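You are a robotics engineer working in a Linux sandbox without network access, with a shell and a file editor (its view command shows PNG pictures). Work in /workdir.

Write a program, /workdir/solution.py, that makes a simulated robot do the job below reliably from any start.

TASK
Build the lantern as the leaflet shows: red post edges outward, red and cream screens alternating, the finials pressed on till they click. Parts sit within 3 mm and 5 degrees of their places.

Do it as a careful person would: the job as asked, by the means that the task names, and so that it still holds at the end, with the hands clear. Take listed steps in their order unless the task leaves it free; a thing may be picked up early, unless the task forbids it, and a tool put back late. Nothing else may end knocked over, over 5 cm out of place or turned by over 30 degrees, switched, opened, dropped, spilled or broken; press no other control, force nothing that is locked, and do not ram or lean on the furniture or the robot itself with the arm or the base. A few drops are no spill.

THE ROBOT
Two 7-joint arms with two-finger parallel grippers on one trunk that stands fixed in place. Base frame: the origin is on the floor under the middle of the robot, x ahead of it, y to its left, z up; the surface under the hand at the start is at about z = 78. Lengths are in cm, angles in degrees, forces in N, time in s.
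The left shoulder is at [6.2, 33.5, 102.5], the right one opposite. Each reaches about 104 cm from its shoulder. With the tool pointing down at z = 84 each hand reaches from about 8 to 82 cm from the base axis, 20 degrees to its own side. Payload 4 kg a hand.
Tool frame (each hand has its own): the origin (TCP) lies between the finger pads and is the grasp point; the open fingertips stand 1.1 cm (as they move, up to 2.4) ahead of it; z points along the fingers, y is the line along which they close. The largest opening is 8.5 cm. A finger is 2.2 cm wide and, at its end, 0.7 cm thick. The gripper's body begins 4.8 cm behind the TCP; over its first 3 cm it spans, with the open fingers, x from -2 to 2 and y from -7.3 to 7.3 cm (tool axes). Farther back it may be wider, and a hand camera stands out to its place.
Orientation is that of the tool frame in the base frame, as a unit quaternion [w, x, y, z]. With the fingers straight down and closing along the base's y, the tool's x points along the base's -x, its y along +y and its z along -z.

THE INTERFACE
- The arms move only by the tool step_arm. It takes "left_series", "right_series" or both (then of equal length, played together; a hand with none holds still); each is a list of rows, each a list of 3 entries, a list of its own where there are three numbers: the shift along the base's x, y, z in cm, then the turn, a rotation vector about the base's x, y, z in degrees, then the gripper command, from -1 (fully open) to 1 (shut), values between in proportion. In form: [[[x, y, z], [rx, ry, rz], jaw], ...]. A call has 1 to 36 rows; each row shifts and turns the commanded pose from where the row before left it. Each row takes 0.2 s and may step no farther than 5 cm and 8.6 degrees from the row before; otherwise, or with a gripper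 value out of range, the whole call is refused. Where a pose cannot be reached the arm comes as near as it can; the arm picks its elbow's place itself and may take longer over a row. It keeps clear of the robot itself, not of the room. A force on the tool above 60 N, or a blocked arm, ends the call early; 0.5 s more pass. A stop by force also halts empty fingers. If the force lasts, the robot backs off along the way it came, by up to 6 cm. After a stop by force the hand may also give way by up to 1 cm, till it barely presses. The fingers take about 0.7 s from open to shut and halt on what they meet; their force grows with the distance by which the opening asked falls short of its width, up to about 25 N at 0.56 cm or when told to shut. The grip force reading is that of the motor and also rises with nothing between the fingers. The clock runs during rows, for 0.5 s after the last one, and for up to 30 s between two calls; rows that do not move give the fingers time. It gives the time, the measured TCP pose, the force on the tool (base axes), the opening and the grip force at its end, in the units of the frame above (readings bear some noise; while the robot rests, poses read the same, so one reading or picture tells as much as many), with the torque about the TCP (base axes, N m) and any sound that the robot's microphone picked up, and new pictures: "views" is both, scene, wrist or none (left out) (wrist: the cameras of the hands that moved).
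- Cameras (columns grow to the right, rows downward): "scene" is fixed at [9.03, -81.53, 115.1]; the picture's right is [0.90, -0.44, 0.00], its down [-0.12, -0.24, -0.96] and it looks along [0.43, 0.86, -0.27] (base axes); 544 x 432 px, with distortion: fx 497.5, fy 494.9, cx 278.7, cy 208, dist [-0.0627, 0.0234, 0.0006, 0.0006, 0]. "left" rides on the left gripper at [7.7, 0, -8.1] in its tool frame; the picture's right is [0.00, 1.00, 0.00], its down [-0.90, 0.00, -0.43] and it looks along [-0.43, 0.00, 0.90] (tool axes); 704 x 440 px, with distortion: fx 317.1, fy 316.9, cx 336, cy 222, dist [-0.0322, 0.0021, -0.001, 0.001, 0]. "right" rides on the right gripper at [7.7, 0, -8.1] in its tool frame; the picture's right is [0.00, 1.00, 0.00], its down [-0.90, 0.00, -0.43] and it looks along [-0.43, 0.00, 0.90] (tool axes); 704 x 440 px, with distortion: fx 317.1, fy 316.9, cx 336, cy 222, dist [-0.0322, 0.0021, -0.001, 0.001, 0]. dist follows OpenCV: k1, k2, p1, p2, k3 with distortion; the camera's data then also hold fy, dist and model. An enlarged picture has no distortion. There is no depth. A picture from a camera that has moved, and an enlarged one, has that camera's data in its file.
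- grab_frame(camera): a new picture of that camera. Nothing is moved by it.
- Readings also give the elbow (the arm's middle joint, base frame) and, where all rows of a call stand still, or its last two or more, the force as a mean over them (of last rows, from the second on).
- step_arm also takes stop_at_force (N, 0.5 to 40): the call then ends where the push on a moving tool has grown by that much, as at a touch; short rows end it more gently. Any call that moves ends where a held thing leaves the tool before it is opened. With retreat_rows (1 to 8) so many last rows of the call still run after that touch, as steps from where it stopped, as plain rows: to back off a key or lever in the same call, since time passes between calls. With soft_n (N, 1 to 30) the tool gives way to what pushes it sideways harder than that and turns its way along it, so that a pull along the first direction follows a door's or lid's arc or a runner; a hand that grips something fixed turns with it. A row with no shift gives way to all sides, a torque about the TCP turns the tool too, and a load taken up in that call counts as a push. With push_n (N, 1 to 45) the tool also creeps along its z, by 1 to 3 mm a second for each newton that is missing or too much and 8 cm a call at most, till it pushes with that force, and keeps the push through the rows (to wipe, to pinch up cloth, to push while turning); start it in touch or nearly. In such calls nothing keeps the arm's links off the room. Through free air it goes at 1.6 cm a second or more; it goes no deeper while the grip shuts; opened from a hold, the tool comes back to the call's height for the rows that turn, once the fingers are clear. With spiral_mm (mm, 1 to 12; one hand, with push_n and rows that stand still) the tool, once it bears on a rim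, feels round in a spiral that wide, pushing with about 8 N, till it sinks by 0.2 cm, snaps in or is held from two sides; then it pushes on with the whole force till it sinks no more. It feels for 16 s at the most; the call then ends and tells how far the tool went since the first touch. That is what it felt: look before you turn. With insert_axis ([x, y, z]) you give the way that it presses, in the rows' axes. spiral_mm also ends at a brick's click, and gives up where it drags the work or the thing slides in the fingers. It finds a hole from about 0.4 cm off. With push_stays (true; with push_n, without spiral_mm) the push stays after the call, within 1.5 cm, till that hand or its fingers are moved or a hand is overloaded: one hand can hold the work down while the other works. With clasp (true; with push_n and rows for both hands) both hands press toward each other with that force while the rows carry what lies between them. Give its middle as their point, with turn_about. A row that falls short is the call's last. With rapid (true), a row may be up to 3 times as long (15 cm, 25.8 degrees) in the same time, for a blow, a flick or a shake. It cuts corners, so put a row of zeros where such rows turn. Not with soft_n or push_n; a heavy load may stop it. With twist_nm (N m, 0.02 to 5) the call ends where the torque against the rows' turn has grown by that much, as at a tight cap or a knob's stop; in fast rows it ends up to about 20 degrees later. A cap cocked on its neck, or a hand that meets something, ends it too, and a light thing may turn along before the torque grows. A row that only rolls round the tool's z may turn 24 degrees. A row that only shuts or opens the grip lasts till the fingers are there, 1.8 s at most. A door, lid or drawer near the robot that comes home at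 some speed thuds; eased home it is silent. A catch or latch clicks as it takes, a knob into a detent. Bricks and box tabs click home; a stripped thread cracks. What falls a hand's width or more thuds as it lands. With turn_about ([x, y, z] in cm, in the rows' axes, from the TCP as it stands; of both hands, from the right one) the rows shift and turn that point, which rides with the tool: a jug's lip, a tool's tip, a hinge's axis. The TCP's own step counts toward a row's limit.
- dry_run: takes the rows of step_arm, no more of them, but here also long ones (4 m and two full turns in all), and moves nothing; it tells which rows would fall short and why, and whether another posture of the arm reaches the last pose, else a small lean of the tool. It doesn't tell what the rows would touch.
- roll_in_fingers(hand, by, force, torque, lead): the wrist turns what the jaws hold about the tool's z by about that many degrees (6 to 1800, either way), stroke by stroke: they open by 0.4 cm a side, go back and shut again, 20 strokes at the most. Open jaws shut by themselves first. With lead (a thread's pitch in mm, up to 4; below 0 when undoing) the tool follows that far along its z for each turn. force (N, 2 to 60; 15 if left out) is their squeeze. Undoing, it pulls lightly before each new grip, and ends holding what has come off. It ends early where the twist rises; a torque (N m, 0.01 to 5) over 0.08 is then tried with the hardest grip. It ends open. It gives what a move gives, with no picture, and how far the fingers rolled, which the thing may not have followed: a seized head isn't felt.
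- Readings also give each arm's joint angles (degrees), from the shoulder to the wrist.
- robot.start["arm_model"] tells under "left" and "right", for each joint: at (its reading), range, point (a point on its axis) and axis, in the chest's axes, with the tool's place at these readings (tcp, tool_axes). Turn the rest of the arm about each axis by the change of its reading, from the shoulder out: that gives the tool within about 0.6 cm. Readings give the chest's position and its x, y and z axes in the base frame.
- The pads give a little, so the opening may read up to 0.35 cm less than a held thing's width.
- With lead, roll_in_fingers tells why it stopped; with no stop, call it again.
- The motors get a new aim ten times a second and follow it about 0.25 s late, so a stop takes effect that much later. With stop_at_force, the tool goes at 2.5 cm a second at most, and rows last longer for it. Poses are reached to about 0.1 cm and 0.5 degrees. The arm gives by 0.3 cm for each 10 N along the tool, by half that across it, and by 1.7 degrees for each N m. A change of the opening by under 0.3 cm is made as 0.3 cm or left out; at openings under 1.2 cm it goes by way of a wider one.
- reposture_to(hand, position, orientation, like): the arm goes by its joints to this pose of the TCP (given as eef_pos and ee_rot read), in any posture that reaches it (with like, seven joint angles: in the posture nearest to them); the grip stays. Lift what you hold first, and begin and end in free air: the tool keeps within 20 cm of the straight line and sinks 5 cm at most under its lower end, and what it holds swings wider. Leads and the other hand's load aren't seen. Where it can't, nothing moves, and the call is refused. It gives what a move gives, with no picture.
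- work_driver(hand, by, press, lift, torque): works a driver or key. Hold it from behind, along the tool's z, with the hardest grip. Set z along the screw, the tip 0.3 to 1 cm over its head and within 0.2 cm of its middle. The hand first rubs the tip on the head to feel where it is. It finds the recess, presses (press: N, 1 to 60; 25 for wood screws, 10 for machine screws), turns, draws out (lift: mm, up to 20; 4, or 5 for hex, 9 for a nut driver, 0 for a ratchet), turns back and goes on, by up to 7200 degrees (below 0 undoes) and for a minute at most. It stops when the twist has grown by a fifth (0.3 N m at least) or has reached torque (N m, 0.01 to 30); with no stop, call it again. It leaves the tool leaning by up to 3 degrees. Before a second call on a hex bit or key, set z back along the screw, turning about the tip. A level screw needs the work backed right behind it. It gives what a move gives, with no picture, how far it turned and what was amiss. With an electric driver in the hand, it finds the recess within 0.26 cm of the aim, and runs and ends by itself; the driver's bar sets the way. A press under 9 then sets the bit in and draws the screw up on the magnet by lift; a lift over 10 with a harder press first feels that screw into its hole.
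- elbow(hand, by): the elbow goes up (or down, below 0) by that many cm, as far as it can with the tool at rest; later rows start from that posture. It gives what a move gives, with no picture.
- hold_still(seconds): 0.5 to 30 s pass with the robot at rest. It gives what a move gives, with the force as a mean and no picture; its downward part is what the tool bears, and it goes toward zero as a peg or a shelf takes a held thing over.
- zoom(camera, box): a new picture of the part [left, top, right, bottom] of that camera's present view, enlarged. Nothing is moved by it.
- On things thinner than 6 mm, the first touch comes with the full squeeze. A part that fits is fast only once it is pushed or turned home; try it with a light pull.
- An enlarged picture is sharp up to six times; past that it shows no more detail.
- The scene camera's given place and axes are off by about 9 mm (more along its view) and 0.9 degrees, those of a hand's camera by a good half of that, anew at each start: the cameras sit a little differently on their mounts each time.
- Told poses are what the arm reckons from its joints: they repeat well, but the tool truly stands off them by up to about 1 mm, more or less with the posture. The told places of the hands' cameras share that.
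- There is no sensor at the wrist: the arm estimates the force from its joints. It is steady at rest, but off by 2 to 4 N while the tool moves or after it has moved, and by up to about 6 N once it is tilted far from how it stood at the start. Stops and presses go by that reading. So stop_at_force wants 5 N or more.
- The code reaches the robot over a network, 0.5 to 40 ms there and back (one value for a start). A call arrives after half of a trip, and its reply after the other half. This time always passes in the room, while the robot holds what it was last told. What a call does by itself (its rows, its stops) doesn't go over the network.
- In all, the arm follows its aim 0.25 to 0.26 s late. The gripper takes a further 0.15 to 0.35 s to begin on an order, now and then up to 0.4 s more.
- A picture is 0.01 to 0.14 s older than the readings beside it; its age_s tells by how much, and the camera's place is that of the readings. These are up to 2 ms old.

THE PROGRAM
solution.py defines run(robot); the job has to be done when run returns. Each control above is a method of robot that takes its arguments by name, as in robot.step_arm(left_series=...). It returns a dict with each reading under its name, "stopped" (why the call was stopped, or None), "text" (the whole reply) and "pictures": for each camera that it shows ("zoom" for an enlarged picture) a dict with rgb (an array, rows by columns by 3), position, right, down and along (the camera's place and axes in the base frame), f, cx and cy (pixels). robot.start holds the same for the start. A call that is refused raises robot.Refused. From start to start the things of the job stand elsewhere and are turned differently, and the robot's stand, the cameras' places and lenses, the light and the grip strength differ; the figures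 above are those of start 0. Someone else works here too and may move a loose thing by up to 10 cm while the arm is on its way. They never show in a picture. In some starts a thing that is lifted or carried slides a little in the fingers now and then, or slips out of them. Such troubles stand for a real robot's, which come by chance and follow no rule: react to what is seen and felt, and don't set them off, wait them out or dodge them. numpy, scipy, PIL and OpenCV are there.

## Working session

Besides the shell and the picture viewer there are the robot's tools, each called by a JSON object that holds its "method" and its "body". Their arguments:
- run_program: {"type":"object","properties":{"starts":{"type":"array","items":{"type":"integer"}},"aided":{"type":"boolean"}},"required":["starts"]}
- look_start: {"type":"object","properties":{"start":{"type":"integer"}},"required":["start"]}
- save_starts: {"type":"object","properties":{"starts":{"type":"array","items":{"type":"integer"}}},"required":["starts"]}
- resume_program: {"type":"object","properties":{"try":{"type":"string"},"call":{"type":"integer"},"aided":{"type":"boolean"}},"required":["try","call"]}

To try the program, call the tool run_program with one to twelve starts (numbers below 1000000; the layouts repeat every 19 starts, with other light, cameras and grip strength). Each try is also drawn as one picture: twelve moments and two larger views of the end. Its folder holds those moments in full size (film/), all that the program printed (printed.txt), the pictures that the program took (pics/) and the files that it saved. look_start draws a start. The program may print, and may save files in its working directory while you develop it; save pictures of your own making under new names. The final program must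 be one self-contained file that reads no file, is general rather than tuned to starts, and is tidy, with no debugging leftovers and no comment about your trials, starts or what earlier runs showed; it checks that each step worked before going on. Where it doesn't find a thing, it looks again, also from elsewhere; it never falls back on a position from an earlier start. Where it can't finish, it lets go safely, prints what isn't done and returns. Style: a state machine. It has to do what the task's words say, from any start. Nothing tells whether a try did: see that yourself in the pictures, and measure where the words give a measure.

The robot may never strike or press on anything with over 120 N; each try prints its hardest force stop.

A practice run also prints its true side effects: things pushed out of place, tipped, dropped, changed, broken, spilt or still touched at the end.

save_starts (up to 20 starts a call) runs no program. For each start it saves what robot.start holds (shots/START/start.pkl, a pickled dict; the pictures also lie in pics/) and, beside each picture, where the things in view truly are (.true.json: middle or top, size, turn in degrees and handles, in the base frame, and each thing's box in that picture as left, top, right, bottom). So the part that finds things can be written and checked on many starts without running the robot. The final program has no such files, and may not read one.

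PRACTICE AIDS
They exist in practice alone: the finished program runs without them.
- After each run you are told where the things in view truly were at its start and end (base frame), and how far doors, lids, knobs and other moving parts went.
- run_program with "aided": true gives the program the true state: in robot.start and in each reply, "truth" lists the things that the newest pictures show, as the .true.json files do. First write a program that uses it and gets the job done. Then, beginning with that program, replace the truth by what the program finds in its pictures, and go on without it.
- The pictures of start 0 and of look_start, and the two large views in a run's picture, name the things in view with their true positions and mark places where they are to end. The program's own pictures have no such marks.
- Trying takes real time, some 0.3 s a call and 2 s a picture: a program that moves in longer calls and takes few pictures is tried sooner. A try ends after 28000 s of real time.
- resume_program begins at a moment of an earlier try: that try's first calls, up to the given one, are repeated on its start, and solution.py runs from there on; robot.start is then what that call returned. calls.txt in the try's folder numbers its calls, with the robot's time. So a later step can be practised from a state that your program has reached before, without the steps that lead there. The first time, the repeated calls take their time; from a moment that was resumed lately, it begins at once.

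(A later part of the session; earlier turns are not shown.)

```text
start 5: the program ran to its end; ended at 29 s after 29 calls; force stops 0; side effects: none; picture: runs/008_start5/film.png
truly, at the start (base frame, cm): lantern base middle [44.8, -2.2, 79.3], turned -83.0 degrees; battery candle middle [35.7, 17.4, 82.8], turned 38.0 degrees; top ring middle [39.7, -28.1, 80.5], turned -85.0 degrees; lantern post middle [48.0, 32.1, 86.7], turned -90.0 degrees; lantern screen middle [52.6, -32.2, 84.7], turned -85.0 degrees; lantern post middle [48.0, 25.1, 86.7], turned -90.0 degrees; lantern screen middle [51.7, -21.8, 84.7], turned -85.0 degrees; lantern post middle [48.0, 18.1, 86.7], turned -90.0 degrees; lantern screen middle [56.2, -21.4, 84.7], turned -85.0 degrees; lantern post middle [55.0, 32.1, 86.7], turned -90.0 degrees; lantern screen middle [57.1, -31.8, 84.7], turned -85.0 degrees; lantern post middle [55.0, 25.1, 86.7], turned -90.0 degrees; lantern screen middle [61.6, -31.4, 84.7], turned -85.0 degrees; lantern post middle [55.0, 18.1, 86.7], turned -90.0 degrees; lantern screen middle [60.6, -21.0, 84.7], turned -85.0 degrees; brass finial middle [43.3, 35.4, 79.7], turned -49.0 degrees
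truly, at the end (base frame, cm): lantern base middle [44.8, -2.2, 79.3], turned -83.0 degrees; battery candle middle [35.7, 17.4, 82.8], turned 38.0 degrees; top ring middle [39.7, -28.1, 80.5], turned -85.0 degrees; lantern post middle [48.0, 32.1, 86.7], turned -90.0 degrees; lantern screen middle [52.6, -32.2, 84.7], turned -85.0 degrees; lantern post middle [48.0, 25.1, 86.7], turned -90.0 degrees; lantern screen middle [51.7, -21.8, 84.7], turned -85.0 degrees; lantern post middle [48.0, 18.1, 86.7], turned -90.0 degrees; lantern screen middle [56.2, -21.4, 84.7], turned -85.0 degrees; lantern post middle [55.0, 32.1, 86.7], turned -90.0 degrees; lantern screen middle [57.1, -31.8, 84.7], turned -85.0 degrees; lantern post middle [55.0, 25.1, 86.7], turned -90.0 degrees; lantern screen middle [61.6, -31.4, 84.7], turned -85.0 degrees; lantern post middle [55.0, 18.1, 86.7], turned -90.0 degrees; lantern screen middle [60.6, -21.0, 84.7], turned -85.0 degrees; brass finial middle [43.3, 35.4, 79.7], turned -49.0 degrees
 0.1 q [-51.2, 22.4, -88.5, 85.2, 22.6, 93.7, 144.3] STOP None
 t 2.5 left [39.98, 16.04, 113.04] [0.001, 0.0, 1.0, 0.0] F [0.7, 0.1, 0.1] T [-0.04, 0.09, 0.02] o 8.51 0.0 q [5.5, 10.5, -26.1, 80.5, 4.6, 90.0, 148.8] STOP None
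 t 4.5 left [39.52, 24.09, 102.94] [-0.174, 0.001, 0.985, 0.001] F [0.8, -1.5, 1.5] T [0.1, -0.12, -0.2] o 8.51 0.0 q [-4.0, 22.9, -22.5, 86.3, 2.4, 91.6, 161.4] STOP None
 t 6.4 left [41.43, 12.03, 104.05] [-0.086, 0.0, 0.996, -0.001] F [0.5, -0.3, 0.1] T [-0.03, 0.14, -0.15] o 8.51 0.2 q [10.1, 23.4, -25.7, 81.3, 4.2, 85.6, 144.7] STOP None
 t 10.6 left [34.99, 34.98, 112.08] [-0.001, -0.002, 1.0, -0.001] F [0.9, 0.7, 0.7] T [-0.1, -0.01, 0.04] o 8.51 0.0 q [-73.0, 33.1, -112.9, 94.4, 30.5, 98.6, 141.0] STOP None
 t 11.9 right [34.43, -28.07, 100.0] [0.001, 0.001, 1.0, 0.0] F [1.7, -0.6, 1.2] T [-0.12, 0.19, 0.15] o 8.51 0.2 q [-62.7, 23.3, -94.0, 113.4, 24.8, 70.1, 139.3] STOP None
 t 12.8 right [34.57, -28.13, 100.04] [0.001, 0.001, 1.0, 0.001] F [1.0, 0.2, 0.6] T [-0.31, 0.11, 0.07] o 8.51 0.1 q [-62.6, 23.4, -93.8, 113.2, 24.9, 70.2, 139.4] STOP None
 t 15.7 right [39.75, -22.02, 101.83] [0.0, 0.708, 0.706, 0.003] F [0.4, 0.5, -0.2] T [-0.3, -0.22, 0.1] o 8.51 0.1 q [-27.8, 15.4, -56.9, 101.6, 13.7, 70.1, 57.0] STOP None
 t 16.6 right [39.67, -22.14, 101.77] [-0.002, 0.705, 0.71, -0.001] F [0.6, 0.8, -0.2] T [-0.32, -0.07, 0.03] o 8.51 0.0 q [-27.8, 15.7, -57.0, 101.4, 13.8, 70.6, 57.6] STOP None
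 t 19.5 right [45.74, -28.07, 101.75] [-0.004, 1.0, 0.002, -0.002] F [-0.1, 2.1, -0.5] T [-0.48, -0.28, -0.06] o 8.51 0.1 q [-19.1, 17.7, -34.1, 94.2, 9.8, 71.4, -16.7] STOP None
 t 20.4 right [45.76, -28.08, 101.84] [0.002, 1.0, 0.002, 0.0] F [0.4, 1.6, -0.8] T [-0.49, -0.16, 0.06] o 8.51 0.1 q [-18.5, 17.5, -34.0, 94.2, 10.5, 71.5, -17.4] STOP None
 t 23.3 right [39.62, -34.11, 101.8] [0.0, -0.706, 0.708, 0.0] F [1.6, 1.0, 0.2] T [-0.34, 0.21, 0.06] o 8.51 0.0 q [-16.7, 6.7, -16.3, 105.1, 2.0, 68.4, -90.4] STOP None
 t 24.2 right [39.76, -34.19, 101.79] [0.001, 0.707, -0.707, -0.001] F [0.2, 1.6, 0.3] T [-0.47, 0.06, 0.03] o 8.51 0.1 q [-16.7, 7.0, -16.3, 104.9, 2.1, 68.5, -90.2] STOP None
 t 27.1 right [37.24, -28.12, 98.59] [0.004, 1.0, 0.003, 0.002] F [1.2, -0.5, 0.4] T [-0.22, 0.02, 0.02] o 8.51 0.1 q [-15.4, 6.6, -27.0, 112.3, 4.0, 61.8, -13.1] STOP None
 t 28.4 right [37.26, -28.07, 98.54] [-0.003, 0.982, -0.002, 0.188] F [2.0, 0.0, 0.1] T [-0.04, 0.4, -0.16] o 8.51 0.1 q [-22.1, -9.1, -29.7, 130.0, -2.9, 36.4, -6.3] STOP None

start 6: the program ran to its end; ended at 29 s after 29 calls; force stops 0; side effects: none; picture: runs/008_start6/film.png
truly, at the start (base frame, cm): lantern base middle [50.1, -6.9, 79.3], turned -89.0 degrees; battery candle middle [28.9, 5.6, 82.0], turned -28.0 degrees; top ring middle [34.4, -34.2, 80.5], turned -92.0 degrees; lantern post middle [43.0, 27.1, 86.7], turned -90.0 degrees; lantern screen middle [46.7, -39.7, 84.7], turned -92.0 degrees; lantern post middle [43.0, 20.1, 86.7], turned -90.0 degrees; lantern screen middle [47.0, -29.3, 84.7], turned -92.0 degrees; lantern post middle [43.0, 13.1, 86.7], turned -90.0 degrees; lantern screen middle [51.5, -29.5, 84.7], turned -92.0 degrees; lantern post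 middle [50.0, 27.1, 86.7], turned -90.0 degrees; lantern screen middle [51.2, -39.9, 84.7], turned -92.0 degrees; lantern post middle [50.0, 20.1, 86.7], turned -90.0 degrees; lantern screen middle [55.7, -40.0, 84.7], turned -92.0 degrees; lantern post middle [50.0, 13.1, 86.7], turned -90.0 degrees; lantern screen middle [56.0, -29.6, 84.7], turned -92.0 degrees; brass finial middle [38.7, 27.1, 79.7], turned 40.0 degrees
truly, at the end (base frame, cm): lantern base middle [50.1, -6.9, 79.3], turned -89.0 degrees; battery candle middle [28.9, 5.6, 82.0], turned -28.0 degrees; top ring middle [34.4, -34.2, 80.5], turned -92.0 degrees; lantern post middle [43.0, 27.1, 86.7], turned -90.0 degrees; lantern screen middle [46.7, -39.7, 84.7], turned -92.0 degrees; lantern post middle [43.0, 20.1, 86.7], turned -90.0 degrees; lantern screen middle [47.0, -29.3, 84.7], turned -92.0 degrees; lantern post middle [43.0, 13.1, 86.7], turned -90.0 degrees; lantern screen middle [51.5, -29.5, 84.7], turned -92.0 degrees; lantern post middle [50.0, 27.1, 86.7], turned -90.0 degrees; lantern screen middle [51.2, -39.9, 84.7], turned -92.0 degrees; lantern post middle [50.0, 20.1, 86.7], turned -90.0 degrees; lantern screen middle [55.7, -40.0, 84.7], turned -92.0 degrees; lantern post middle [50.0, 13.1, 86.7], turned -90.0 degrees; lantern screen middle [56.0, -29.6, 84.7], turned -92.0 degrees; brass finial middle [38.7, 27.1, 79.7], turned 40.0 degrees
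5 0.0 q [123.4, -28.4, 78.1, 88.4, 28.0, 97.0, 136.8] STOP None
 t 2.7 left [40.04, 16.0, 113.03] [0.0, 0.0, 1.0, 0.0] F [2.2, -0.8, 0.4] T [0.15, 0.41, -0.27] o 8.5 0.0 q [8.1, 10.3, -22.8, 80.5, 3.9, 89.9, 149.5] STOP None
 t 4.5 left [34.45, 19.1, 102.94] [-0.175, 0.002, 0.985, 0.0] F [2.7, -0.8, -0.7] T [0.19, 0.41, -0.21] o 8.5 0.0 q [3.1, 18.1, -21.9, 93.0, -1.7, 88.5, 155.4] STOP None
 t 6.3 left [36.51, 7.07, 104.1] [-0.085, 0.0, 0.996, 0.0] F [3.2, -0.5, -0.1] T [0.0, 0.38, -0.09] o 8.5 0.0 q [18.2, 21.1, -25.4, 84.5, 2.3, 83.6, 136.9] STOP None
 t 11.2 left [35.02, 34.88, 112.01] [-0.001, -0.002, 1.0, -0.001] F [-0.1, -1.3, 2.0] T [0.14, -0.12, -0.14] o 8.5 0.1 q [-77.5, 27.7, -109.2, 94.4, 26.0, 94.9, 148.1] STOP None
 t 12.7 right [29.16, -34.21, 99.98] [0.002, 0.001, 1.0, 0.001] F [-2.2, 0.7, -0.8] T [0.03, -0.12, -0.03] o 8.5 0.0 q [96.2, -38.5, 58.5, 123.8, 32.7, 80.3, 129.6] STOP None
 t 13.6 right [29.31, -34.27, 99.94] [0.001, 0.0, 1.0, 0.0] F [-2.0, -0.1, 0.6] T [0.07, -0.08, 0.0] o 8.5 0.1 q [96.6, -38.4, 59.0, 123.5, 32.8, 80.4, 129.8] STOP None
 t 16.5 right [34.37, -28.06, 101.89] [-0.003, 0.708, 0.707, -0.002] F [-0.6, 0.0, -0.5] T [-0.2, -0.04, 0.02] o 8.5 0.0 q [84.2, -5.6, 70.8, 113.7, 5.5, 68.6, 74.4] STOP None
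 t 17.4 right [34.45, -28.19, 101.78] [0.001, 0.707, 0.707, 0.001] F [-1.4, 0.2, -0.3] T [-0.22, -0.03, -0.05] o 8.5 0.0 q [83.9, -6.2, 70.0, 114.2, 6.4, 68.0, 73.6] STOP None
 t 20.3 right [40.46, -34.19, 101.8] [0.003, 1.0, 0.003, 0.001] F [-1.8, 1.2, -0.5] T [-0.23, -0.15, -0.05] o 8.5 0.1 q [63.1, 18.9, 84.8, 106.1, -19.5, 72.9, 27.6] STOP None
 t 21.2 right [40.47, -34.19, 101.79] [-0.002, 1.0, -0.002, 0.002] F [-0.8, 1.5, -0.4] T [-0.25, 0.03, 0.0] o 8.5 0.0 q [62.8, 18.7, 84.8, 106.2, -19.8, 72.9, 27.5] STOP None
 t 24.1 right [34.43, -40.27, 101.81] [-0.001, 0.707, -0.707, 0.001] F [-0.8, 0.1, -0.1] T [0.02, -0.05, -0.01] o 8.5 0.0 q [58.8, 35.4, 114.2, 113.4, -32.2, 83.8, -26.2] STOP None
 t 25.0 right [34.32, -40.24, 101.83] [-0.001, 0.707, -0.707, 0.001] F [-0.7, -0.4, -0.3] T [0.08, -0.04, -0.01] o 8.5 0.0 q [59.0, 35.4, 114.4, 113.5, -32.1, 83.8, -26.1] STOP None
 t 27.9 right [32.04, -34.2, 98.43] [0.0, 1.0, 0.002, -0.001] F [-0.1, -0.1, 0.0] T [0.06, 0.03, -0.05] o 8.5 0.1 q [91.6, 16.4, 113.6, 122.3, -16.5, 65.4, 30.3] STOP None
 t 29.2 right [31.92, -34.22, 98.64] [-0.001, 0.981, -0.001, 0.193] F [-1.0, 0.0, -0.1] T [0.09, -0.05, -0.01] o 8.5 0.1 q [110.8, 29.1, 149.9, 138.3, -35.6, 54.7, 57.9] STOP None

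start 7: the program ran to its end; ended at 29 s after 29 calls; force stops 0; side effects: none; picture: runs/008_start7/film.png
truly, at the start (base frame, cm): lantern base middle [50.8, -0.3, 79.3], turned 13.0 degrees; battery candle middle [34.6, 10.4, 82.0], turned 37.0 degrees; top ring middle [39.6, -28.1, 80.5], turned -95.0 degrees; lantern post middle [50.6, 33.3, 86.7], turned -92.0 degrees; lantern screen middle [51.7, -34.2, 84.7], turned -95.0 degrees; lantern post middle [50.3, 26.3, 86.7], turned -92.0 degrees; lantern screen middle [52.5, -23.9, 84.7], turned -95.0 degrees; lantern post middle [50.0, 19.3, 86.7], turned -92.0 degrees; lantern screen middle [57.0, -24.2, 84.7], turned -95.0 degrees; lantern post middle [57.6, 33.0, 86.7], turned -92.0 degrees; lantern screen middle [56.2, -34.6, 84.7], turned -95.0 degrees; lantern post middle [57.3, 26.0, 86.7], turned -92.0 degrees; lantern screen middle [60.6, -34.9, 84.7], turned -95.0 degrees; lantern post middle [57.0, 19.0, 86.7], turned -92.0 degrees; lantern screen middle [61.5, -24.6, 84.7], turned -95.0 degrees; brass finial middle [46.1, 31.9, 79.7], turned 11.0 degrees
truly, at the end (base frame, cm): lantern base middle [50.8, -0.3, 79.3], turned 13.0 degrees; battery candle middle [34.6, 10.4, 82.0], turned 37.0 degrees; top ring middle [39.6, -28.1, 80.5], turned -95.0 degrees; lantern post middle [50.6, 33.3, 86.7], turned -92.0 degrees; lantern screen middle [51.7, -34.2, 84.7], turned -95.0 degrees; lantern post middle [50.3, 26.3, 86.7], turned -92.0 degrees; lantern screen middle [52.5, -23.9, 84.7], turned -95.0 degrees; lantern post middle [50.0, 19.3, 86.7], turned -92.0 degrees; lantern screen middle [57.0, -24.2, 84.7], turned -95.0 degrees; lantern post middle [57.6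, 33.0, 86.7], turned -92.0 degrees; lantern screen middle [56.2, -34.6, 84.7], turned -95.0 degrees; lantern post middle [57.3, 26.0, 86.7], turned -92.0 degrees; lantern screen middle [60.6, -34.9, 84.7], turned -95.0 degrees; lantern post middle [57.0, 19.0, 86.7], turned -92.0 degrees; lantern screen middle [61.5, -24.6, 84.7], turned -95.0 degrees; brass finial middle [46.1, 31.9, 79.7], turned 11.0 degrees
q [-51.0, 23.2, -89.4, 85.1, 23.3, 94.2, 143.4] STOP None
 t 2.7 left [39.99, 16.02, 113.0] [0.001, 0.0, 1.0, -0.001] F [-0.6, -0.3, 0.5] T [-0.1, -0.05, 0.01] o 8.53 0.1 q [9.9, 10.0, -20.4, 80.7, 3.5, 89.8, 149.9] STOP None
 t 4.7 left [41.81, 25.11, 102.95] [-0.176, -0.002, 0.984, 0.0] F [1.2, 1.1, 1.6] T [-0.13, -0.02, 0.06] o 8.53 0.1 q [-1.2, 25.0, -16.2, 82.2, 1.6, 93.4, 164.8] STOP None
 t 6.5 left [43.79, 13.15, 104.05] [-0.087, 0.001, 0.996, 0.001] F [1.3, 1.2, 0.8] T [-0.13, 0.0, -0.25] o 8.53 0.0 q [12.1, 25.0, -19.6, 77.9, 3.2, 87.1, 149.0] STOP None
 t 10.7 left [34.92, 34.98, 111.99] [0.003, 0.0, 1.0, -0.003] F [-0.8, 1.2, 0.6] T [-0.33, -0.17, -0.19] o 8.53 0.0 q [-79.0, 27.6, -110.1, 94.9, 25.8, 94.3, 148.9] STOP None
 t 12.0 right [34.34, -28.07, 99.94] [0.0, 0.0, 1.0, -0.001] F [-1.0, 1.4, 0.1] T [-0.32, -0.11, 0.09] o 8.53 0.0 q [-62.4, 24.3, -94.8, 113.6, 25.9, 70.6, 137.9] STOP None
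 t 13.0 right [34.37, -28.07, 99.98] [0.0, 0.0, 1.0, 0.0] F [-0.9, 1.2, -0.1] T [-0.27, -0.14, 0.1] o 8.53 0.0 q [-62.4, 24.3, -94.8, 113.5, 25.8, 70.6, 138.0] STOP None
 t 15.8 right [39.68, -22.1, 101.89] [0.003, 0.709, 0.705, 0.0] F [-1.3, 1.9, -0.2] T [-0.46, -0.25, -0.02] o 8.53 0.0 q [-27.9, 15.5, -57.3, 101.5, 14.0, 70.5, 56.5] STOP None
 t 16.8 right [39.7, -22.01, 101.79] [-0.004, 0.705, 0.709, -0.001] F [-0.1, 1.6, -0.3] T [-0.26, -0.07, 0.04] o 8.53 0.0 q [-28.0, 16.0, -57.4, 101.3, 13.8, 70.7, 57.2] STOP None
 t 19.6 right [45.6, -28.06, 101.73] [-0.003, 1.0, 0.002, 0.0] F [-0.1, 2.2, 0.3] T [-0.47, -0.04, 0.03] o 8.53 0.0 q [-19.4, 17.4, -34.6, 94.7, 10.1, 71.0, -17.0] STOP None
 t 20.5 right [45.6, -28.13, 101.85] [0.003, 1.0, 0.003, 0.002] F [-0.5, 1.4, -0.5] T [-0.32, -0.04, 0.04] o 8.53 0.0 q [-19.1, 17.3, -34.5, 94.6, 10.5, 71.2, -17.3] STOP None
 t 23.5 right [39.53, -34.15, 101.9] [0.001, 0.707, -0.707, -0.001] F [-1.4, 2.0, -0.6] T [-0.47, -0.15, 0.01] o 8.53 0.1 q [-17.3, 6.7, -16.8, 104.9, 2.1, 68.9, -90.2] STOP None
 t 24.4 right [39.67, -34.15, 101.75] [0.002, 0.708, -0.706, -0.002] F [-1.5, 1.8, -0.4] T [-0.4, -0.16, 0.07] o 8.53 0.0 q [-17.2, 7.1, -16.9, 104.8, 2.2, 68.7, -90.2] STOP None
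 t 27.3 right [37.14, -28.08, 98.56] [0.002, 1.0, 0.003, 0.0] F [-2.2, 1.1, 0.7] T [-0.3, -0.36, 0.03] o 8.53 0.0 q [-19.8, 7.1, -31.8, 112.2, 4.5, 61.9, -13.5] STOP None
 t 28.6 right [37.18, -28.18, 98.55] [-0.004, 0.981, 0.0, 0.193] F [-0.9, 1.0, 0.5] T [-0.25, -0.08, 0.02] o 8.53 0.1 q [-21.7, -9.5, -28.8, 130.5, -3.6, 35.9, -5.2] STOP None

start 9: the program ran to its end; ended at 28 s after 29 calls; force stops 0; side effects: none; picture: runs/008_start9/film.png
truly, at the start (base frame, cm): lantern base middle [51.1, -2.1, 79.3], turned 14.0 degrees; battery candle middle [41.5, 15.2, 82.8], turned -173.0 degrees; top ring middle [39.3, -26.4, 80.5], turned -92.0 degrees; lantern post middle [48.0, 32.1, 86.7], turned -90.0 degrees; lantern screen middle [51.6, -32.0, 84.7], turned -92.0 degrees; lantern post middle [48.0, 25.1, 86.7], turned -90.0 degrees; lantern screen middle [51.9, -21.6, 84.7], turned -92.0 degrees; lantern post middle [48.0, 18.1, 86.7], turned -90.0 degrees; lantern screen middle [56.4, -21.7, 84.7], turned -92.0 degrees; lantern post middle [55.0, 32.1, 86.7], turned -90.0 degrees; lantern screen middle [56.1, -32.1, 84.7], turned -92.0 degrees; lantern post middle [55.0, 25.1, 86.7], turned -90.0 degrees; lantern screen middle [60.6, -32.3, 84.7], turned -92.0 degrees; lantern post middle [55.0, 18.1, 86.7], turned -90.0 degrees; lantern screen middle [60.9, -21.9, 84.7], turned -92.0 degrees; brass finial middle [31.7, 18.1, 79.7], turned -179.0 degrees
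truly, at the end (base frame, cm): lantern base middle [51.1, -2.1, 79.3], turned 14.0 degrees; battery candle middle [41.5, 15.2, 82.8], turned -173.0 degrees; top ring middle [39.3, -26.4, 80.5], turned -92.0 degrees; lantern post middle [48.0, 32.1, 86.7], turned -90.0 degrees; lantern screen middle [51.6, -32.0, 84.7], turned -92.0 degrees; lantern post middle [48.0, 25.1, 86.7], turned -90.0 degrees; lantern screen middle [51.9, -21.6, 84.7], turned -92.0 degrees; lantern post middle [48.0, 18.1, 86.7], turned -90.0 degrees; lantern screen middle [56.4, -21.7, 84.7], turned -92.0 degrees; lantern post middle [55.0, 32.1, 86.7], turned -90.0 degrees; lantern screen middle [56.1, -32.1, 84.7], turned -92.0 degrees; lantern post middle [55.0, 25.1, 86.7], turned -90.0 degrees; lantern screen middle [60.6, -32.3, 84.7], turned -92.0 degrees; lantern post middle [55.0, 18.1, 86.7], turned -90.0 degrees; lantern screen middle [60.9, -21.9, 84.7], turned -92.0 degrees; brass finial middle [31.7, 18.1, 79.7], turned -179.0 degrees
[-50.1, 17.2, -79.9, 85.2, 16.9, 91.6, 151.0] STOP None
 t 2.4 left [39.97, 16.05, 113.02] [0.0, 0.001, 1.0, 0.0] F [-0.6, 0.4, -0.3] T [0.01, 0.01, -0.06] o 8.52 0.1 q [7.2, 10.3, -23.8, 80.6, 4.1, 89.9, 149.4] STOP None
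 t 4.4 left [39.47, 24.07, 102.97] [-0.173, -0.004, 0.985, -0.001] F [-1.3, 0.5, 0.2] T [-0.09, -0.12, 0.14] o 8.52 0.1 q [-2.6, 22.3, -20.1, 86.6, 1.5, 91.3, 162.0] STOP None
 t 6.2 left [41.5, 12.11, 104.0] [-0.089, 0.001, 0.996, 0.0] F [-1.0, 0.5, -0.7] T [-0.05, -0.17, 0.04] o 8.52 0.0 q [11.3, 23.4, -23.6, 81.1, 3.6, 85.8, 145.7] STOP None
 t 10.4 left [35.03, 35.06, 112.08] [0.005, -0.001, 1.0, -0.001] F [0.6, 0.6, 0.2] T [-0.01, 0.05, -0.06] o 8.52 0.2 q [-75.6, 31.3, -112.5, 94.8, 29.2, 96.7, 143.7] STOP None
 t 11.7 right [34.07, -26.38, 99.98] [0.0, 0.001, 1.0, -0.001] F [0.6, 0.8, 1.2] T [-0.1, 0.08, 0.07] o 8.52 0.0 q [-60.3, 13.8, -85.2, 113.5, 15.2, 66.2, 148.9] STOP None
 t 12.6 right [34.18, -26.4, 99.98] [0.0, 0.001, 1.0, 0.0] F [-1.3, 1.2, 1.5] T [-0.18, -0.27, 0.09] o 8.52 0.1 q [-60.0, 14.0, -85.0, 113.3, 15.3, 66.2, 148.9] STOP None
 t 15.4 right [39.29, -20.33, 101.92] [0.001, 0.707, 0.707, -0.003] F [0.6, -0.5, 0.3] T [0.14, 0.02, 0.09] o 8.52 0.0 q [-21.1, 14.7, -52.1, 100.9, 12.4, 70.6, 55.7] STOP None
 t 16.3 right [39.38, -20.37, 101.81] [-0.001, 0.707, 0.707, 0.001] F [-0.3, 0.0, 0.0] T [0.05, -0.07, 0.11] o 8.52 0.0 q [-21.8, 14.6, -52.2, 101.3, 12.0, 69.9, 56.4] STOP None
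 t 19.2 right [45.29, -26.42, 101.75] [0.003, 1.0, 0.002, 0.003] F [-0.2, 0.7, -0.5] T [-0.01, 0.04, 0.09] o 8.52 0.0 q [-14.3, 16.6, -31.2, 95.0, 9.4, 70.7, -18.8] STOP None
 t 20.1 right [45.3, -26.45, 101.76] [0.002, 1.0, 0.001, -0.001] F [0.2, 0.8, -0.7] T [-0.05, 0.05, 0.03] o 8.52 0.0 q [-14.3, 16.9, -31.2, 94.6, 9.3, 71.3, -18.8] STOP None
 t 23.0 right [39.28, -32.43, 101.85] [0.003, -0.706, 0.708, 0.001] F [0.1, 1.8, 0.5] T [-0.16, -0.14, 0.14] o 8.52 0.0 q [-12.6, 5.9, -14.5, 105.9, 1.3, 68.2, -92.5] STOP None
 t 23.9 right [39.27, -32.44, 101.72] [-0.001, -0.706, 0.708, -0.003] F [-0.5, 1.3, 1.1] T [-0.14, -0.21, -0.01] o 8.52 0.0 q [-12.3, 6.1, -14.6, 105.9, 1.9, 68.1, -93.1] STOP None
 t 26.7 right [36.87, -26.39, 98.54] [0.002, 1.0, 0.001, 0.001] F [0.5, -0.1, 1.2] T [0.0, -0.12, 0.01] o 8.52 0.0 q [-10.7, 6.5, -25.0, 112.4, 3.3, 61.7, -15.7] STOP None
 t 28.2 right [36.85, -26.48, 98.65] [-0.002, 0.981, 0.0, 0.193] F [-1.0, 2.2, -1.4] T [-0.23, -0.33, -0.25] o 8.52 0.0 q [-15.3, -9.3, -27.9, 130.2, 0.7, 36.3, -13.7] STOP None

start 10: the program ran to its end; ended at 30 s after 29 calls; force stops 0; side effects: none; picture: runs/008_start10/film.png
truly, at the start (base frame, cm): lantern base middle [68.2, -6.7, 79.3], turned 108.0 degrees; battery candle middle [52.8, 3.0, 80.0], turned 1.0 degrees; top ring middle [54.0, -32.1, 80.5], turned -93.0 degrees; lantern post middle [63.0, 27.1, 86.7], turned -90.0 degrees; lantern screen middle [66.2, -38.0, 84.7], turned -93.0 degrees; lantern post middle [63.0, 20.1, 86.7], turned -90.0 degrees; lantern screen middle [66.8, -27.6, 84.7], turned -93.0 degrees; lantern post middle [63.0, 13.1, 86.7], turned -90.0 degrees; lantern screen middle [71.3, -27.8, 84.7], turned -93.0 degrees; lantern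 post middle [70.0, 27.1, 86.7], turned -90.0 degrees; lantern screen middle [70.7, -38.2, 84.7], turned -93.0 degrees; lantern post middle [70.0, 20.1, 86.7], turned -90.0 degrees; lantern screen middle [75.2, -38.4, 84.7], turned -93.0 degrees; lantern post middle [70.0, 13.1, 86.7], turned -90.0 degrees; lantern screen middle [75.8, -28.0, 84.7], turned -93.0 degrees; brass finial middle [58.4, 27.9, 79.7], turned 1.0 degrees
truly, at the end (base frame, cm): lantern base middle [68.2, -6.7, 79.3], turned 108.0 degrees; battery candle middle [52.8, 3.0, 80.0], turned 1.0 degrees; top ring middle [54.0, -32.1, 80.5], turned -93.0 degrees; lantern post middle [63.0, 27.1, 86.7], turned -90.0 degrees; lantern screen middle [66.2, -38.0, 84.7], turned -93.0 degrees; lantern post middle [63.0, 20.1, 86.7], turned -90.0 degrees; lantern screen middle [66.8, -27.6, 84.7], turned -93.0 degrees; lantern post middle [63.0, 13.1, 86.7], turned -90.0 degrees; lantern screen middle [71.3, -27.8, 84.7], turned -93.0 degrees; lantern post middle [70.0, 27.1, 86.7], turned -90.0 degrees; lantern screen middle [70.7, -38.2, 84.7], turned -93.0 degrees; lantern post middle [70.0, 20.1, 86.7], turned -90.0 degrees; lantern screen middle [75.2, -38.4, 84.7], turned -93.0 degrees; lantern post middle [70.0, 13.1, 86.7], turned -90.0 degrees; lantern screen middle [75.8, -28.0, 84.7], turned -93.0 degrees; brass finial middle [58.4, 27.9, 79.7], turned 1.0 degrees
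] o 8.53 0.1 q [-50.6, 25.9, -93.0, 85.2, 26.1, 95.5, 140.0] STOP None
 t 2.5 left [39.98, 15.99, 113.07] [0.001, 0.0, 1.0, 0.0] F [0.6, 0.3, -1.2] T [0.01, 0.13, 0.06] o 8.53 0.1 q [6.8, 10.3, -24.5, 80.5, 4.3, 90.0, 149.1] STOP None
 t 4.8 left [54.53, 19.12, 102.9] [-0.175, 0.0, 0.984, -0.002] F [-0.1, 0.0, -0.7] T [-0.12, 0.1, 0.25] o 8.53 0.0 q [5.4, 45.8, -20.7, 46.5, 7.2, 108.5, 158.6] STOP None
 t 6.6 left [56.45, 7.02, 104.04] [-0.085, 0.002, 0.996, 0.003] F [-0.1, -0.5, 0.1] T [0.03, 0.16, -0.03] o 8.53 0.1 q [18.8, 47.3, -20.3, 38.5, 9.9, 104.3, 148.1] STOP None
 t 11.5 left [35.01, 35.07, 112.03] [-0.002, -0.003, 1.0, -0.002] F [-0.6, -0.2, 0.1] T [-0.02, -0.27, 0.08] o 8.53 0.2 q [-96.4, 9.8, -102.5, 94.3, 9.4, 88.0, 173.1] STOP None
 t 13.2 right [48.79, -32.06, 99.98] [-0.001, 0.0, 1.0, 0.0] F [-0.1, 0.7, 2.0] T [-0.06, 0.09, -0.13] o 8.53 0.0 q [-43.0, 40.5, -78.8, 90.9, 40.0, 82.1, 141.0] STOP None
 t 14.1 right [48.78, -32.06, 99.98] [0.0, 0.0, 1.0, 0.0] F [-0.1, 0.7, 2.1] T [-0.06, 0.1, -0.13] o 8.53 0.1 q [-43.1, 40.4, -78.8, 91.0, 40.0, 81.9, 141.0] STOP None
 t 17.0 right [53.99, -26.08, 101.88] [0.001, 0.706, 0.708, -0.003] F [-0.8, -1.5, -0.6] T [0.31, 0.05, -0.02] o 8.53 0.1 q [-20.6, 34.0, -51.1, 77.4, 26.4, 81.0, 60.4] STOP None
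 t 18.0 right [53.98, -26.03, 101.86] [-0.001, 0.708, 0.706, 0.002] F [-1.0, -0.9, -0.2] T [0.22, -0.21, -0.09] o 8.53 0.1 q [-21.0, 33.9, -51.2, 77.7, 26.0, 80.4, 60.2] STOP None
 t 20.9 right [60.05, -32.1, 101.68] [-0.001, 1.0, -0.002, 0.0] F [-0.2, -0.7, 0.4] T [0.14, 0.0, -0.18] o 8.53 0.1 q [-12.9, 35.8, -26.9, 65.4, 15.4, 82.1, -11.8] STOP None
 t 21.8 right [60.03, -32.06, 101.79] [0.0, 1.0, 0.0, 0.001] F [0.7, -1.6, 0.8] T [0.22, 0.15, -0.07] o 8.53 0.0 q [-12.9, 35.7, -27.0, 65.4, 15.5, 82.2, -11.7] STOP None
 t 24.7 right [53.96, -38.12, 101.86] [0.002, 0.708, -0.707, 0.001] F [0.0, 0.6, -0.1] T [-0.02, 0.1, -0.04] o 8.53 0.0 q [-10.3, 25.4, -6.6, 79.1, 3.1, 75.8, -86.4] STOP None
 t 25.6 right [53.95, -38.13, 101.74] [0.003, 0.708, -0.706, 0.0] F [-1.0, 0.1, 0.2] T [0.06, -0.07, -0.01] o 8.53 0.0 q [-10.3, 25.5, -6.6, 79.1, 3.2, 75.7, -86.3] STOP None
 t 28.5 right [51.6, -32.1, 98.57] [0.002, 1.0, 0.001, 0.0] F [0.4, -1.3, 2.3] T [0.21, 0.21, -0.03] o 8.53 0.0 q [-17.4, 25.7, -27.7, 88.1, 12.7, 69.3, -12.3] STOP None
 t 29.9 right [51.56, -32.16, 98.52] [-0.002, 0.982, 0.001, 0.19] F [-0.9, 0.9, 0.6] T [-0.1, -0.09, -0.04] o 8.53 0.1 q [-26.3, 12.7, -32.6, 111.1, 13.8, 37.0, -13.7] STOP None

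start 11: the program ran to its end; ended at 30 s after 29 calls; force stops 0; side effects: none; picture: runs/008_start11/film.png
truly, at the start (base frame, cm): lantern base middle [39.2, -9.1, 79.3], turned -171.0 degrees; battery candle middle [35.9, 5.4, 82.0], turned 93.0 degrees; top ring middle [40.1, -33.8, 80.5], turned -88.0 degrees; lantern post middle [48.0, 27.1, 86.7], turned -90.0 degrees; lantern screen middle [52.8, -38.4, 84.7], turned -88.0 degrees; lantern post middle [48.0, 20.1, 86.7], turned -90.0 degrees; lantern screen middle [52.4, -28.1, 84.7], turned -88.0 degrees; lantern post middle [48.0, 13.1, 86.7], turned -90.0 degrees; lantern screen middle [56.9, -27.9, 84.7], turned -88.0 degrees; lantern post middle [55.0, 27.1, 86.7], turned -90.0 degrees; lantern screen middle [57.3, -38.3, 84.7], turned -88.0 degrees; lantern post middle [55.0, 20.1, 86.7], turned -90.0 degrees; lantern screen middle [61.8, -38.1, 84.7], turned -88.0 degrees; lantern post middle [55.0, 13.1, 86.7], turned -90.0 degrees; lantern screen middle [61.4, -27.7, 84.7], turned -88.0 degrees; brass finial middle [31.4, 27.9, 79.7], turned -39.0 degrees
truly, at the end (base frame, cm): lantern base middle [39.2, -9.1, 79.3], turned -171.0 degrees; battery candle middle [35.9, 5.4, 82.0], turned 93.0 degrees; top ring middle [40.1, -33.8, 80.5], turned -88.0 degrees; lantern post middle [48.0, 27.1, 86.7], turned -90.0 degrees; lantern screen middle [52.8, -38.4, 84.7], turned -88.0 degrees; lantern post middle [48.0, 20.1, 86.7], turned -90.0 degrees; lantern screen middle [52.4, -28.1, 84.7], turned -88.0 degrees; lantern post middle [48.0, 13.1, 86.7], turned -90.0 degrees; lantern screen middle [56.9, -27.9, 84.7], turned -88.0 degrees; lantern post middle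 [55.0, 27.1, 86.7], turned -90.0 degrees; lantern screen middle [57.3, -38.3, 84.7], turned -88.0 degrees; lantern post middle [55.0, 20.1, 86.7], turned -90.0 degrees; lantern screen middle [61.8, -38.1, 84.7], turned -88.0 degrees; lantern post middle [55.0, 13.1, 86.7], turned -90.0 degrees; lantern screen middle [61.4, -27.7, 84.7], turned -88.0 degrees; brass finial middle [31.4, 27.9, 79.7], turned -39.0 degrees
0.1, 0.15, -0.16] o 8.52 0.1 q [82.7, 17.7, 104.8, 116.5, -18.4, 69.1, -150.5] STOP None
 t 14.5 right [35.01, -33.9, 100.01] [0.001, 0.001, 1.0, 0.0] F [0.7, 0.4, -0.9] T [-0.09, 0.11, -0.17] o 8.52 0.1 q [81.8, 17.5, 104.0, 116.4, -18.3, 69.0, -150.5] STOP None
 t 17.0 right [38.84, -29.2, 101.3] [0.0, 0.564, 0.826, -0.001] F [0.3, -0.5, -1.5] T [0.11, 0.22, -0.07] o 8.52 0.0 q [53.8, 67.6, 131.9, 108.4, -51.0, 117.6, -175.3] STOP None
    >> ['right hand out of reach, approached as far as the arm can: row 9 (row 9: joint 6, 7 at its end (1 is at the shoulder); short by 0.5 cm and 5.0 degrees)']
 t 17.8 right [38.81, -29.34, 101.22] [-0.001, 0.567, 0.824, 0.0] F [0.8, -0.7, -1.1] T [0.12, 0.33, -0.08] o 8.52 0.1 q [53.6, 67.6, 131.8, 108.7, -50.9, 117.6, -175.5] STOP None
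    >> ['right hand out of reach, approached as far as the arm can: row 1 (row 1: joint 6, 7 at its end (1 is at the shoulder); short by 0.7 cm and 7.0 degrees)']
 t 18.7 right [38.81, -29.33, 101.22] [0.0, 0.567, 0.824, 0.0] F [0.9, -0.7, -1.2] T [0.13, 0.34, -0.07] o 8.52 0.0 q [53.6, 67.6, 131.8, 108.7, -50.9, 117.5, -175.5] STOP None
    >> ['right hand out of reach, approached as far as the arm can: row 1 (row 1: joint 6, 7 at its end (1 is at the shoulder); short by 0.8 cm and 8.0 degrees)']
 t 19.4 right [38.72, -29.46, 101.19] [0.004, 0.571, 0.821, 0.001] F [0.7, 1.2, -1.2] T [-0.12, 0.24, 0.01] o 8.52 0.0 q [53.7, 67.7, 132.2, 109.1, -51.0, 117.3, -175.5] STOP None
    >> ['right hand out of reach, approached as far as the arm can: row 1 (row 1: joint 6, 7 at its end (1 is at the shoulder); short by 0.6 cm and 8.0 degrees)']
 t 20.3 right [38.67, -29.61, 101.11] [0.004, 0.574, 0.819, 0.001] F [0.2, -0.4, -0.5] T [0.12, 0.17, 0.04] o 8.52 0.1 q [53.4, 67.7, 132.2, 109.4, -51.0, 117.2, -175.7] STOP None
    >> ['right hand out of reach, approached as far as the arm can: row 1 (row 1: joint 6, 7 at its end (1 is at the shoulder); short by 0.8 cm and 8.0 degrees)']
 t 25.2 right [40.1, -39.93, 101.81] [-0.001, -0.706, 0.708, -0.003] F [0.2, 0.0, -0.3] T [0.1, 0.02, 0.19] o 8.52 0.1 q [53.8, 23.0, 89.4, 105.7, -23.8, 74.9, -48.1] STOP None
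 t 28.2 right [37.68, -33.77, 98.44] [0.002, 1.0, -0.001, 0.001] F [-0.5, -0.7, 0.3] T [0.28, -0.13, 0.02] o 8.52 0.1 q [55.9, 8.1, 65.1, 114.5, -8.1, 62.2, 12.7] STOP None
 t 29.6 right [37.7, -33.77, 98.59] [-0.001, 0.981, 0.001, 0.193] F [0.0, -1.8, 0.1] T [0.15, -0.01, 0.13] o 8.52 0.1 q [52.2, -15.1, 43.9, 132.3, 21.3, 38.1, -21.7] STOP None

start 13: the program ran to its end; ended at 29 s after 29 calls; force stops 0; side effects: none; picture: runs/008_start13/film.png
truly, at the start (base frame, cm): lantern base middle [55.6, -6.6, 79.3], turned -89.0 degrees; battery candle middle [43.7, 15.9, 82.8], turned 137.0 degrees; top ring middle [49.3, -34.4, 80.5], turned -87.0 degrees; lantern post middle [58.0, 27.2, 86.7], turned -90.0 degrees; lantern screen middle [62.1, -39.0, 84.7], turned -87.0 degrees; lantern post middle [58.0, 20.2, 86.7], turned -90.0 degrees; lantern screen middle [61.6, -28.6, 84.7], turned -87.0 degrees; lantern post middle [58.0, 13.2, 86.7], turned -90.0 degrees; lantern screen middle [66.1, -28.4, 84.7], turned -87.0 degrees; lantern post middle [65.0, 27.2, 86.7], turned -90.0 degrees; lantern screen middle [66.6, -38.8, 84.7], turned -87.0 degrees; lantern post middle [65.0, 20.2, 86.7], turned -90.0 degrees; lantern screen middle [71.1, -38.6, 84.7], turned -87.0 degrees; lantern post middle [65.0, 13.2, 86.7], turned -90.0 degrees; lantern screen middle [70.6, -28.2, 84.7], turned -87.0 degrees; brass finial middle [41.6, 29.2, 79.7], turned 55.0 degrees
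truly, at the end (base frame, cm): lantern base middle [55.6, -6.6, 79.3], turned -89.0 degrees; battery candle middle [43.7, 15.9, 82.8], turned 137.0 degrees; top ring middle [49.3, -34.4, 80.5], turned -87.0 degrees; lantern post middle [58.0, 27.2, 86.7], turned -90.0 degrees; lantern screen middle [62.1, -39.0, 84.7], turned -87.0 degrees; lantern post middle [58.0, 20.2, 86.7], turned -90.0 degrees; lantern screen middle [61.6, -28.6, 84.7], turned -87.0 degrees; lantern post middle [58.0, 13.2, 86.7], turned -90.0 degrees; lantern screen middle [66.1, -28.4, 84.7], turned -87.0 degrees; lantern post middle [65.0, 27.2, 86.7], turned -90.0 degrees; lantern screen middle [66.6, -38.8, 84.7], turned -87.0 degrees; lantern post middle [65.0, 20.2, 86.7], turned -90.0 degrees; lantern screen middle [71.1, -38.6, 84.7], turned -87.0 degrees; lantern post middle [65.0, 13.2, 86.7], turned -90.0 degrees; lantern screen middle [70.6, -28.2, 84.7], turned -87.0 degrees; brass finial middle [41.6, 29.2, 79.7], turned 55.0 degrees
 [0.0, 0.23, 0.0] o 8.53 0.0 q [52.3, 26.2, 78.5, 102.4, -26.8, 73.9, -147.0] STOP None
 t 14.3 right [44.13, -34.49, 99.98] [0.001, 0.0, 1.0, -0.001] F [1.0, -1.6, 0.4] T [-0.04, 0.36, -0.06] o 8.53 0.1 q [52.2, 26.2, 78.6, 102.4, -26.7, 73.7, -146.9] STOP None
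 t 16.8 right [47.35, -30.51, 101.14] [0.002, 0.482, 0.876, -0.001] F [1.9, -0.8, 0.5] T [0.01, 0.31, 0.04] o 8.53 0.1 q [46.7, 67.6, 122.9, 95.3, -61.4, 117.4, -175.1] STOP None
    >> ['right hand out of reach, approached as far as the arm can: row 8 (row 8: joint 6, 7 at its end (1 is at the shoulder); short by 0.8 cm and 8.0 degrees)']
 t 17.5 right [47.33, -30.64, 101.15] [0.003, 0.486, 0.874, 0.0] F [1.9, -1.0, 0.3] T [-0.09, 0.41, -0.08] o 8.53 0.0 q [46.5, 67.6, 122.8, 95.3, -61.4, 117.4, -175.4] STOP None
    >> ['right hand out of reach, approached as far as the arm can: row 1 (row 1: joint 6, 7 at its end (1 is at the shoulder); short by 0.7 cm and 6.0 degrees)']
 t 18.4 right [47.32, -30.62, 101.08] [0.003, 0.486, 0.874, 0.0] F [1.9, -1.6, 0.5] T [0.02, 0.44, -0.13] o 8.53 0.1 q [46.5, 67.7, 122.8, 95.4, -61.4, 117.3, -175.4] STOP None
    >> ['right hand out of reach, approached as far as the arm can: row 1 (row 1: joint 6, 7 at its end (1 is at the shoulder); short by 0.8 cm and 8.0 degrees)']
 t 19.1 right [47.25, -30.74, 101.05] [0.003, 0.489, 0.872, -0.001] F [2.2, -1.0, 1.3] T [-0.05, 0.41, -0.05] o 8.53 0.1 q [46.4, 67.7, 122.9, 95.6, -61.3, 117.3, -175.6] STOP None
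    >> ['right hand out of reach, approached as far as the arm can: row 1 (row 1: joint 6, 7 at its end (1 is at the shoulder); short by 0.6 cm and 7.0 degrees)']
 t 20.0 right [47.18, -30.93, 101.03] [0.006, 0.493, 0.87, 0.003] F [1.5, -0.3, 0.9] T [-0.05, 0.24, 0.05] o 8.53 0.1 q [46.4, 67.6, 123.1, 96.3, -61.4, 116.9, -175.6] STOP None
    >> ['right hand out of reach, approached as far as the arm can: row 1 (row 1: joint 6, 7 at its end (1 is at the shoulder); short by 0.8 cm and 8.0 degrees)']
 t 24.6 right [49.27, -40.39, 101.78] [-0.001, 0.708, -0.706, 0.004] F [0.9, -1.0, 0.9] T [-0.02, -0.17, -0.03] o 8.53 0.0 q [36.7, 33.9, 77.2, 90.3, -33.4, 82.3, -47.0] STOP None
 t 27.4 right [46.82, -34.48, 98.63] [-0.002, 1.0, 0.004, 0.002] F [0.4, -2.0, 0.6] T [0.2, -0.02, 0.12] o 8.53 0.0 q [36.1, 21.9, 53.3, 99.2, -19.0, 68.3, 22.7] STOP None
 t 28.8 right [46.92, -34.33, 98.55] [-0.001, 0.982, -0.004, 0.19] F [-0.1, -0.7, 0.8] T [-0.07, 0.31, -0.15] o 8.53 0.0 q [49.0, 4.8, 56.2, 120.3, -10.9, 35.6, 13.6] STOP None
```

```bash
cd /workdir; ls -la --time-style=full-iso runs/008*/printed.txt | cut -c40-; grep -h ">>" runs/008*/printed.txt | cut -c1-200
```

```text
4 22:28:12.506344536 +0000 runs/008_start0/printed.txt
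4 22:29:00.482346289 +0000 runs/008_start1/printed.txt
4 22:29:39.115477944 +0000 runs/008_start10/printed.txt
4 22:28:17.535396087 +0000 runs/008_start11/printed.txt
4 22:28:14.775088071 +0000 runs/008_start13/printed.txt
4 22:28:57.358346175 +0000 runs/008_start2/printed.txt
4 22:29:32.174651298 +0000 runs/008_start3/printed.txt
4 22:28:59.328255366 +0000 runs/008_start4/printed.txt
4 22:28:59.706346261 +0000 runs/008_start5/printed.txt
4 22:29:42.038633600 +0000 runs/008_start6/printed.txt
4 22:28:15.026344628 +0000 runs/008_start7/printed.txt
4 22:29:38.652233302 +0000 runs/008_start9/printed.txt
    >> ['right hand out of reach, approached as far as the arm can: row 9 (row 9: joint 6, 7 at its end (1 is at the shoulder); short by 0.5 cm and 5.0 degrees)']
    >> ['right hand out of reach, approached as far as the arm can: row 1 (row 1: joint 6, 7 at its end (1 is at the shoulder); short by 0.7 cm and 7.0 degrees)']
    >> ['right hand out of reach, approached as far as the arm can: row 1 (row 1: joint 6, 7 at its end (1 is at the shoulder); short by 0.8 cm and 8.0 degrees)']
    >> ['right hand out of reach, approached as far as the arm can: row 1 (row 1: joint 6, 7 at its end (1 is at the shoulder); short by 0.6 cm and 8.0 degrees)']
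    >> ['right hand out of reach, approached as far as the arm can: row 1 (row 1: joint 6, 7 at its end (1 is at the shoulder); short by 0.8 cm and 8.0 degrees)']
    >> ['right hand out of reach, approached as far as the arm can: row 8 (row 8: joint 6, 7 at its end (1 is at the shoulder); short by 0.8 cm and 8.0 degrees)']
    >> ['right hand out of reach, approached as far as the arm can: row 1 (row 1: joint 6, 7 at its end (1 is at the shoulder); short by 0.7 cm and 6.0 degrees)']
    >> ['right hand out of reach, approached as far as the arm can: row 1 (row 1: joint 6, 7 at its end (1 is at the shoulder); short by 0.8 cm and 8.0 degrees)']
    >> ['right hand out of reach, approached as far as the arm can: row 1 (row 1: joint 6, 7 at its end (1 is at the shoulder); short by 0.6 cm and 7.0 degrees)']
    >> ['right hand out of reach, approached as far as the arm can: row 1 (row 1: joint 6, 7 at its end (1 is at the shoulder); short by 0.8 cm and 8.0 degrees)']
```

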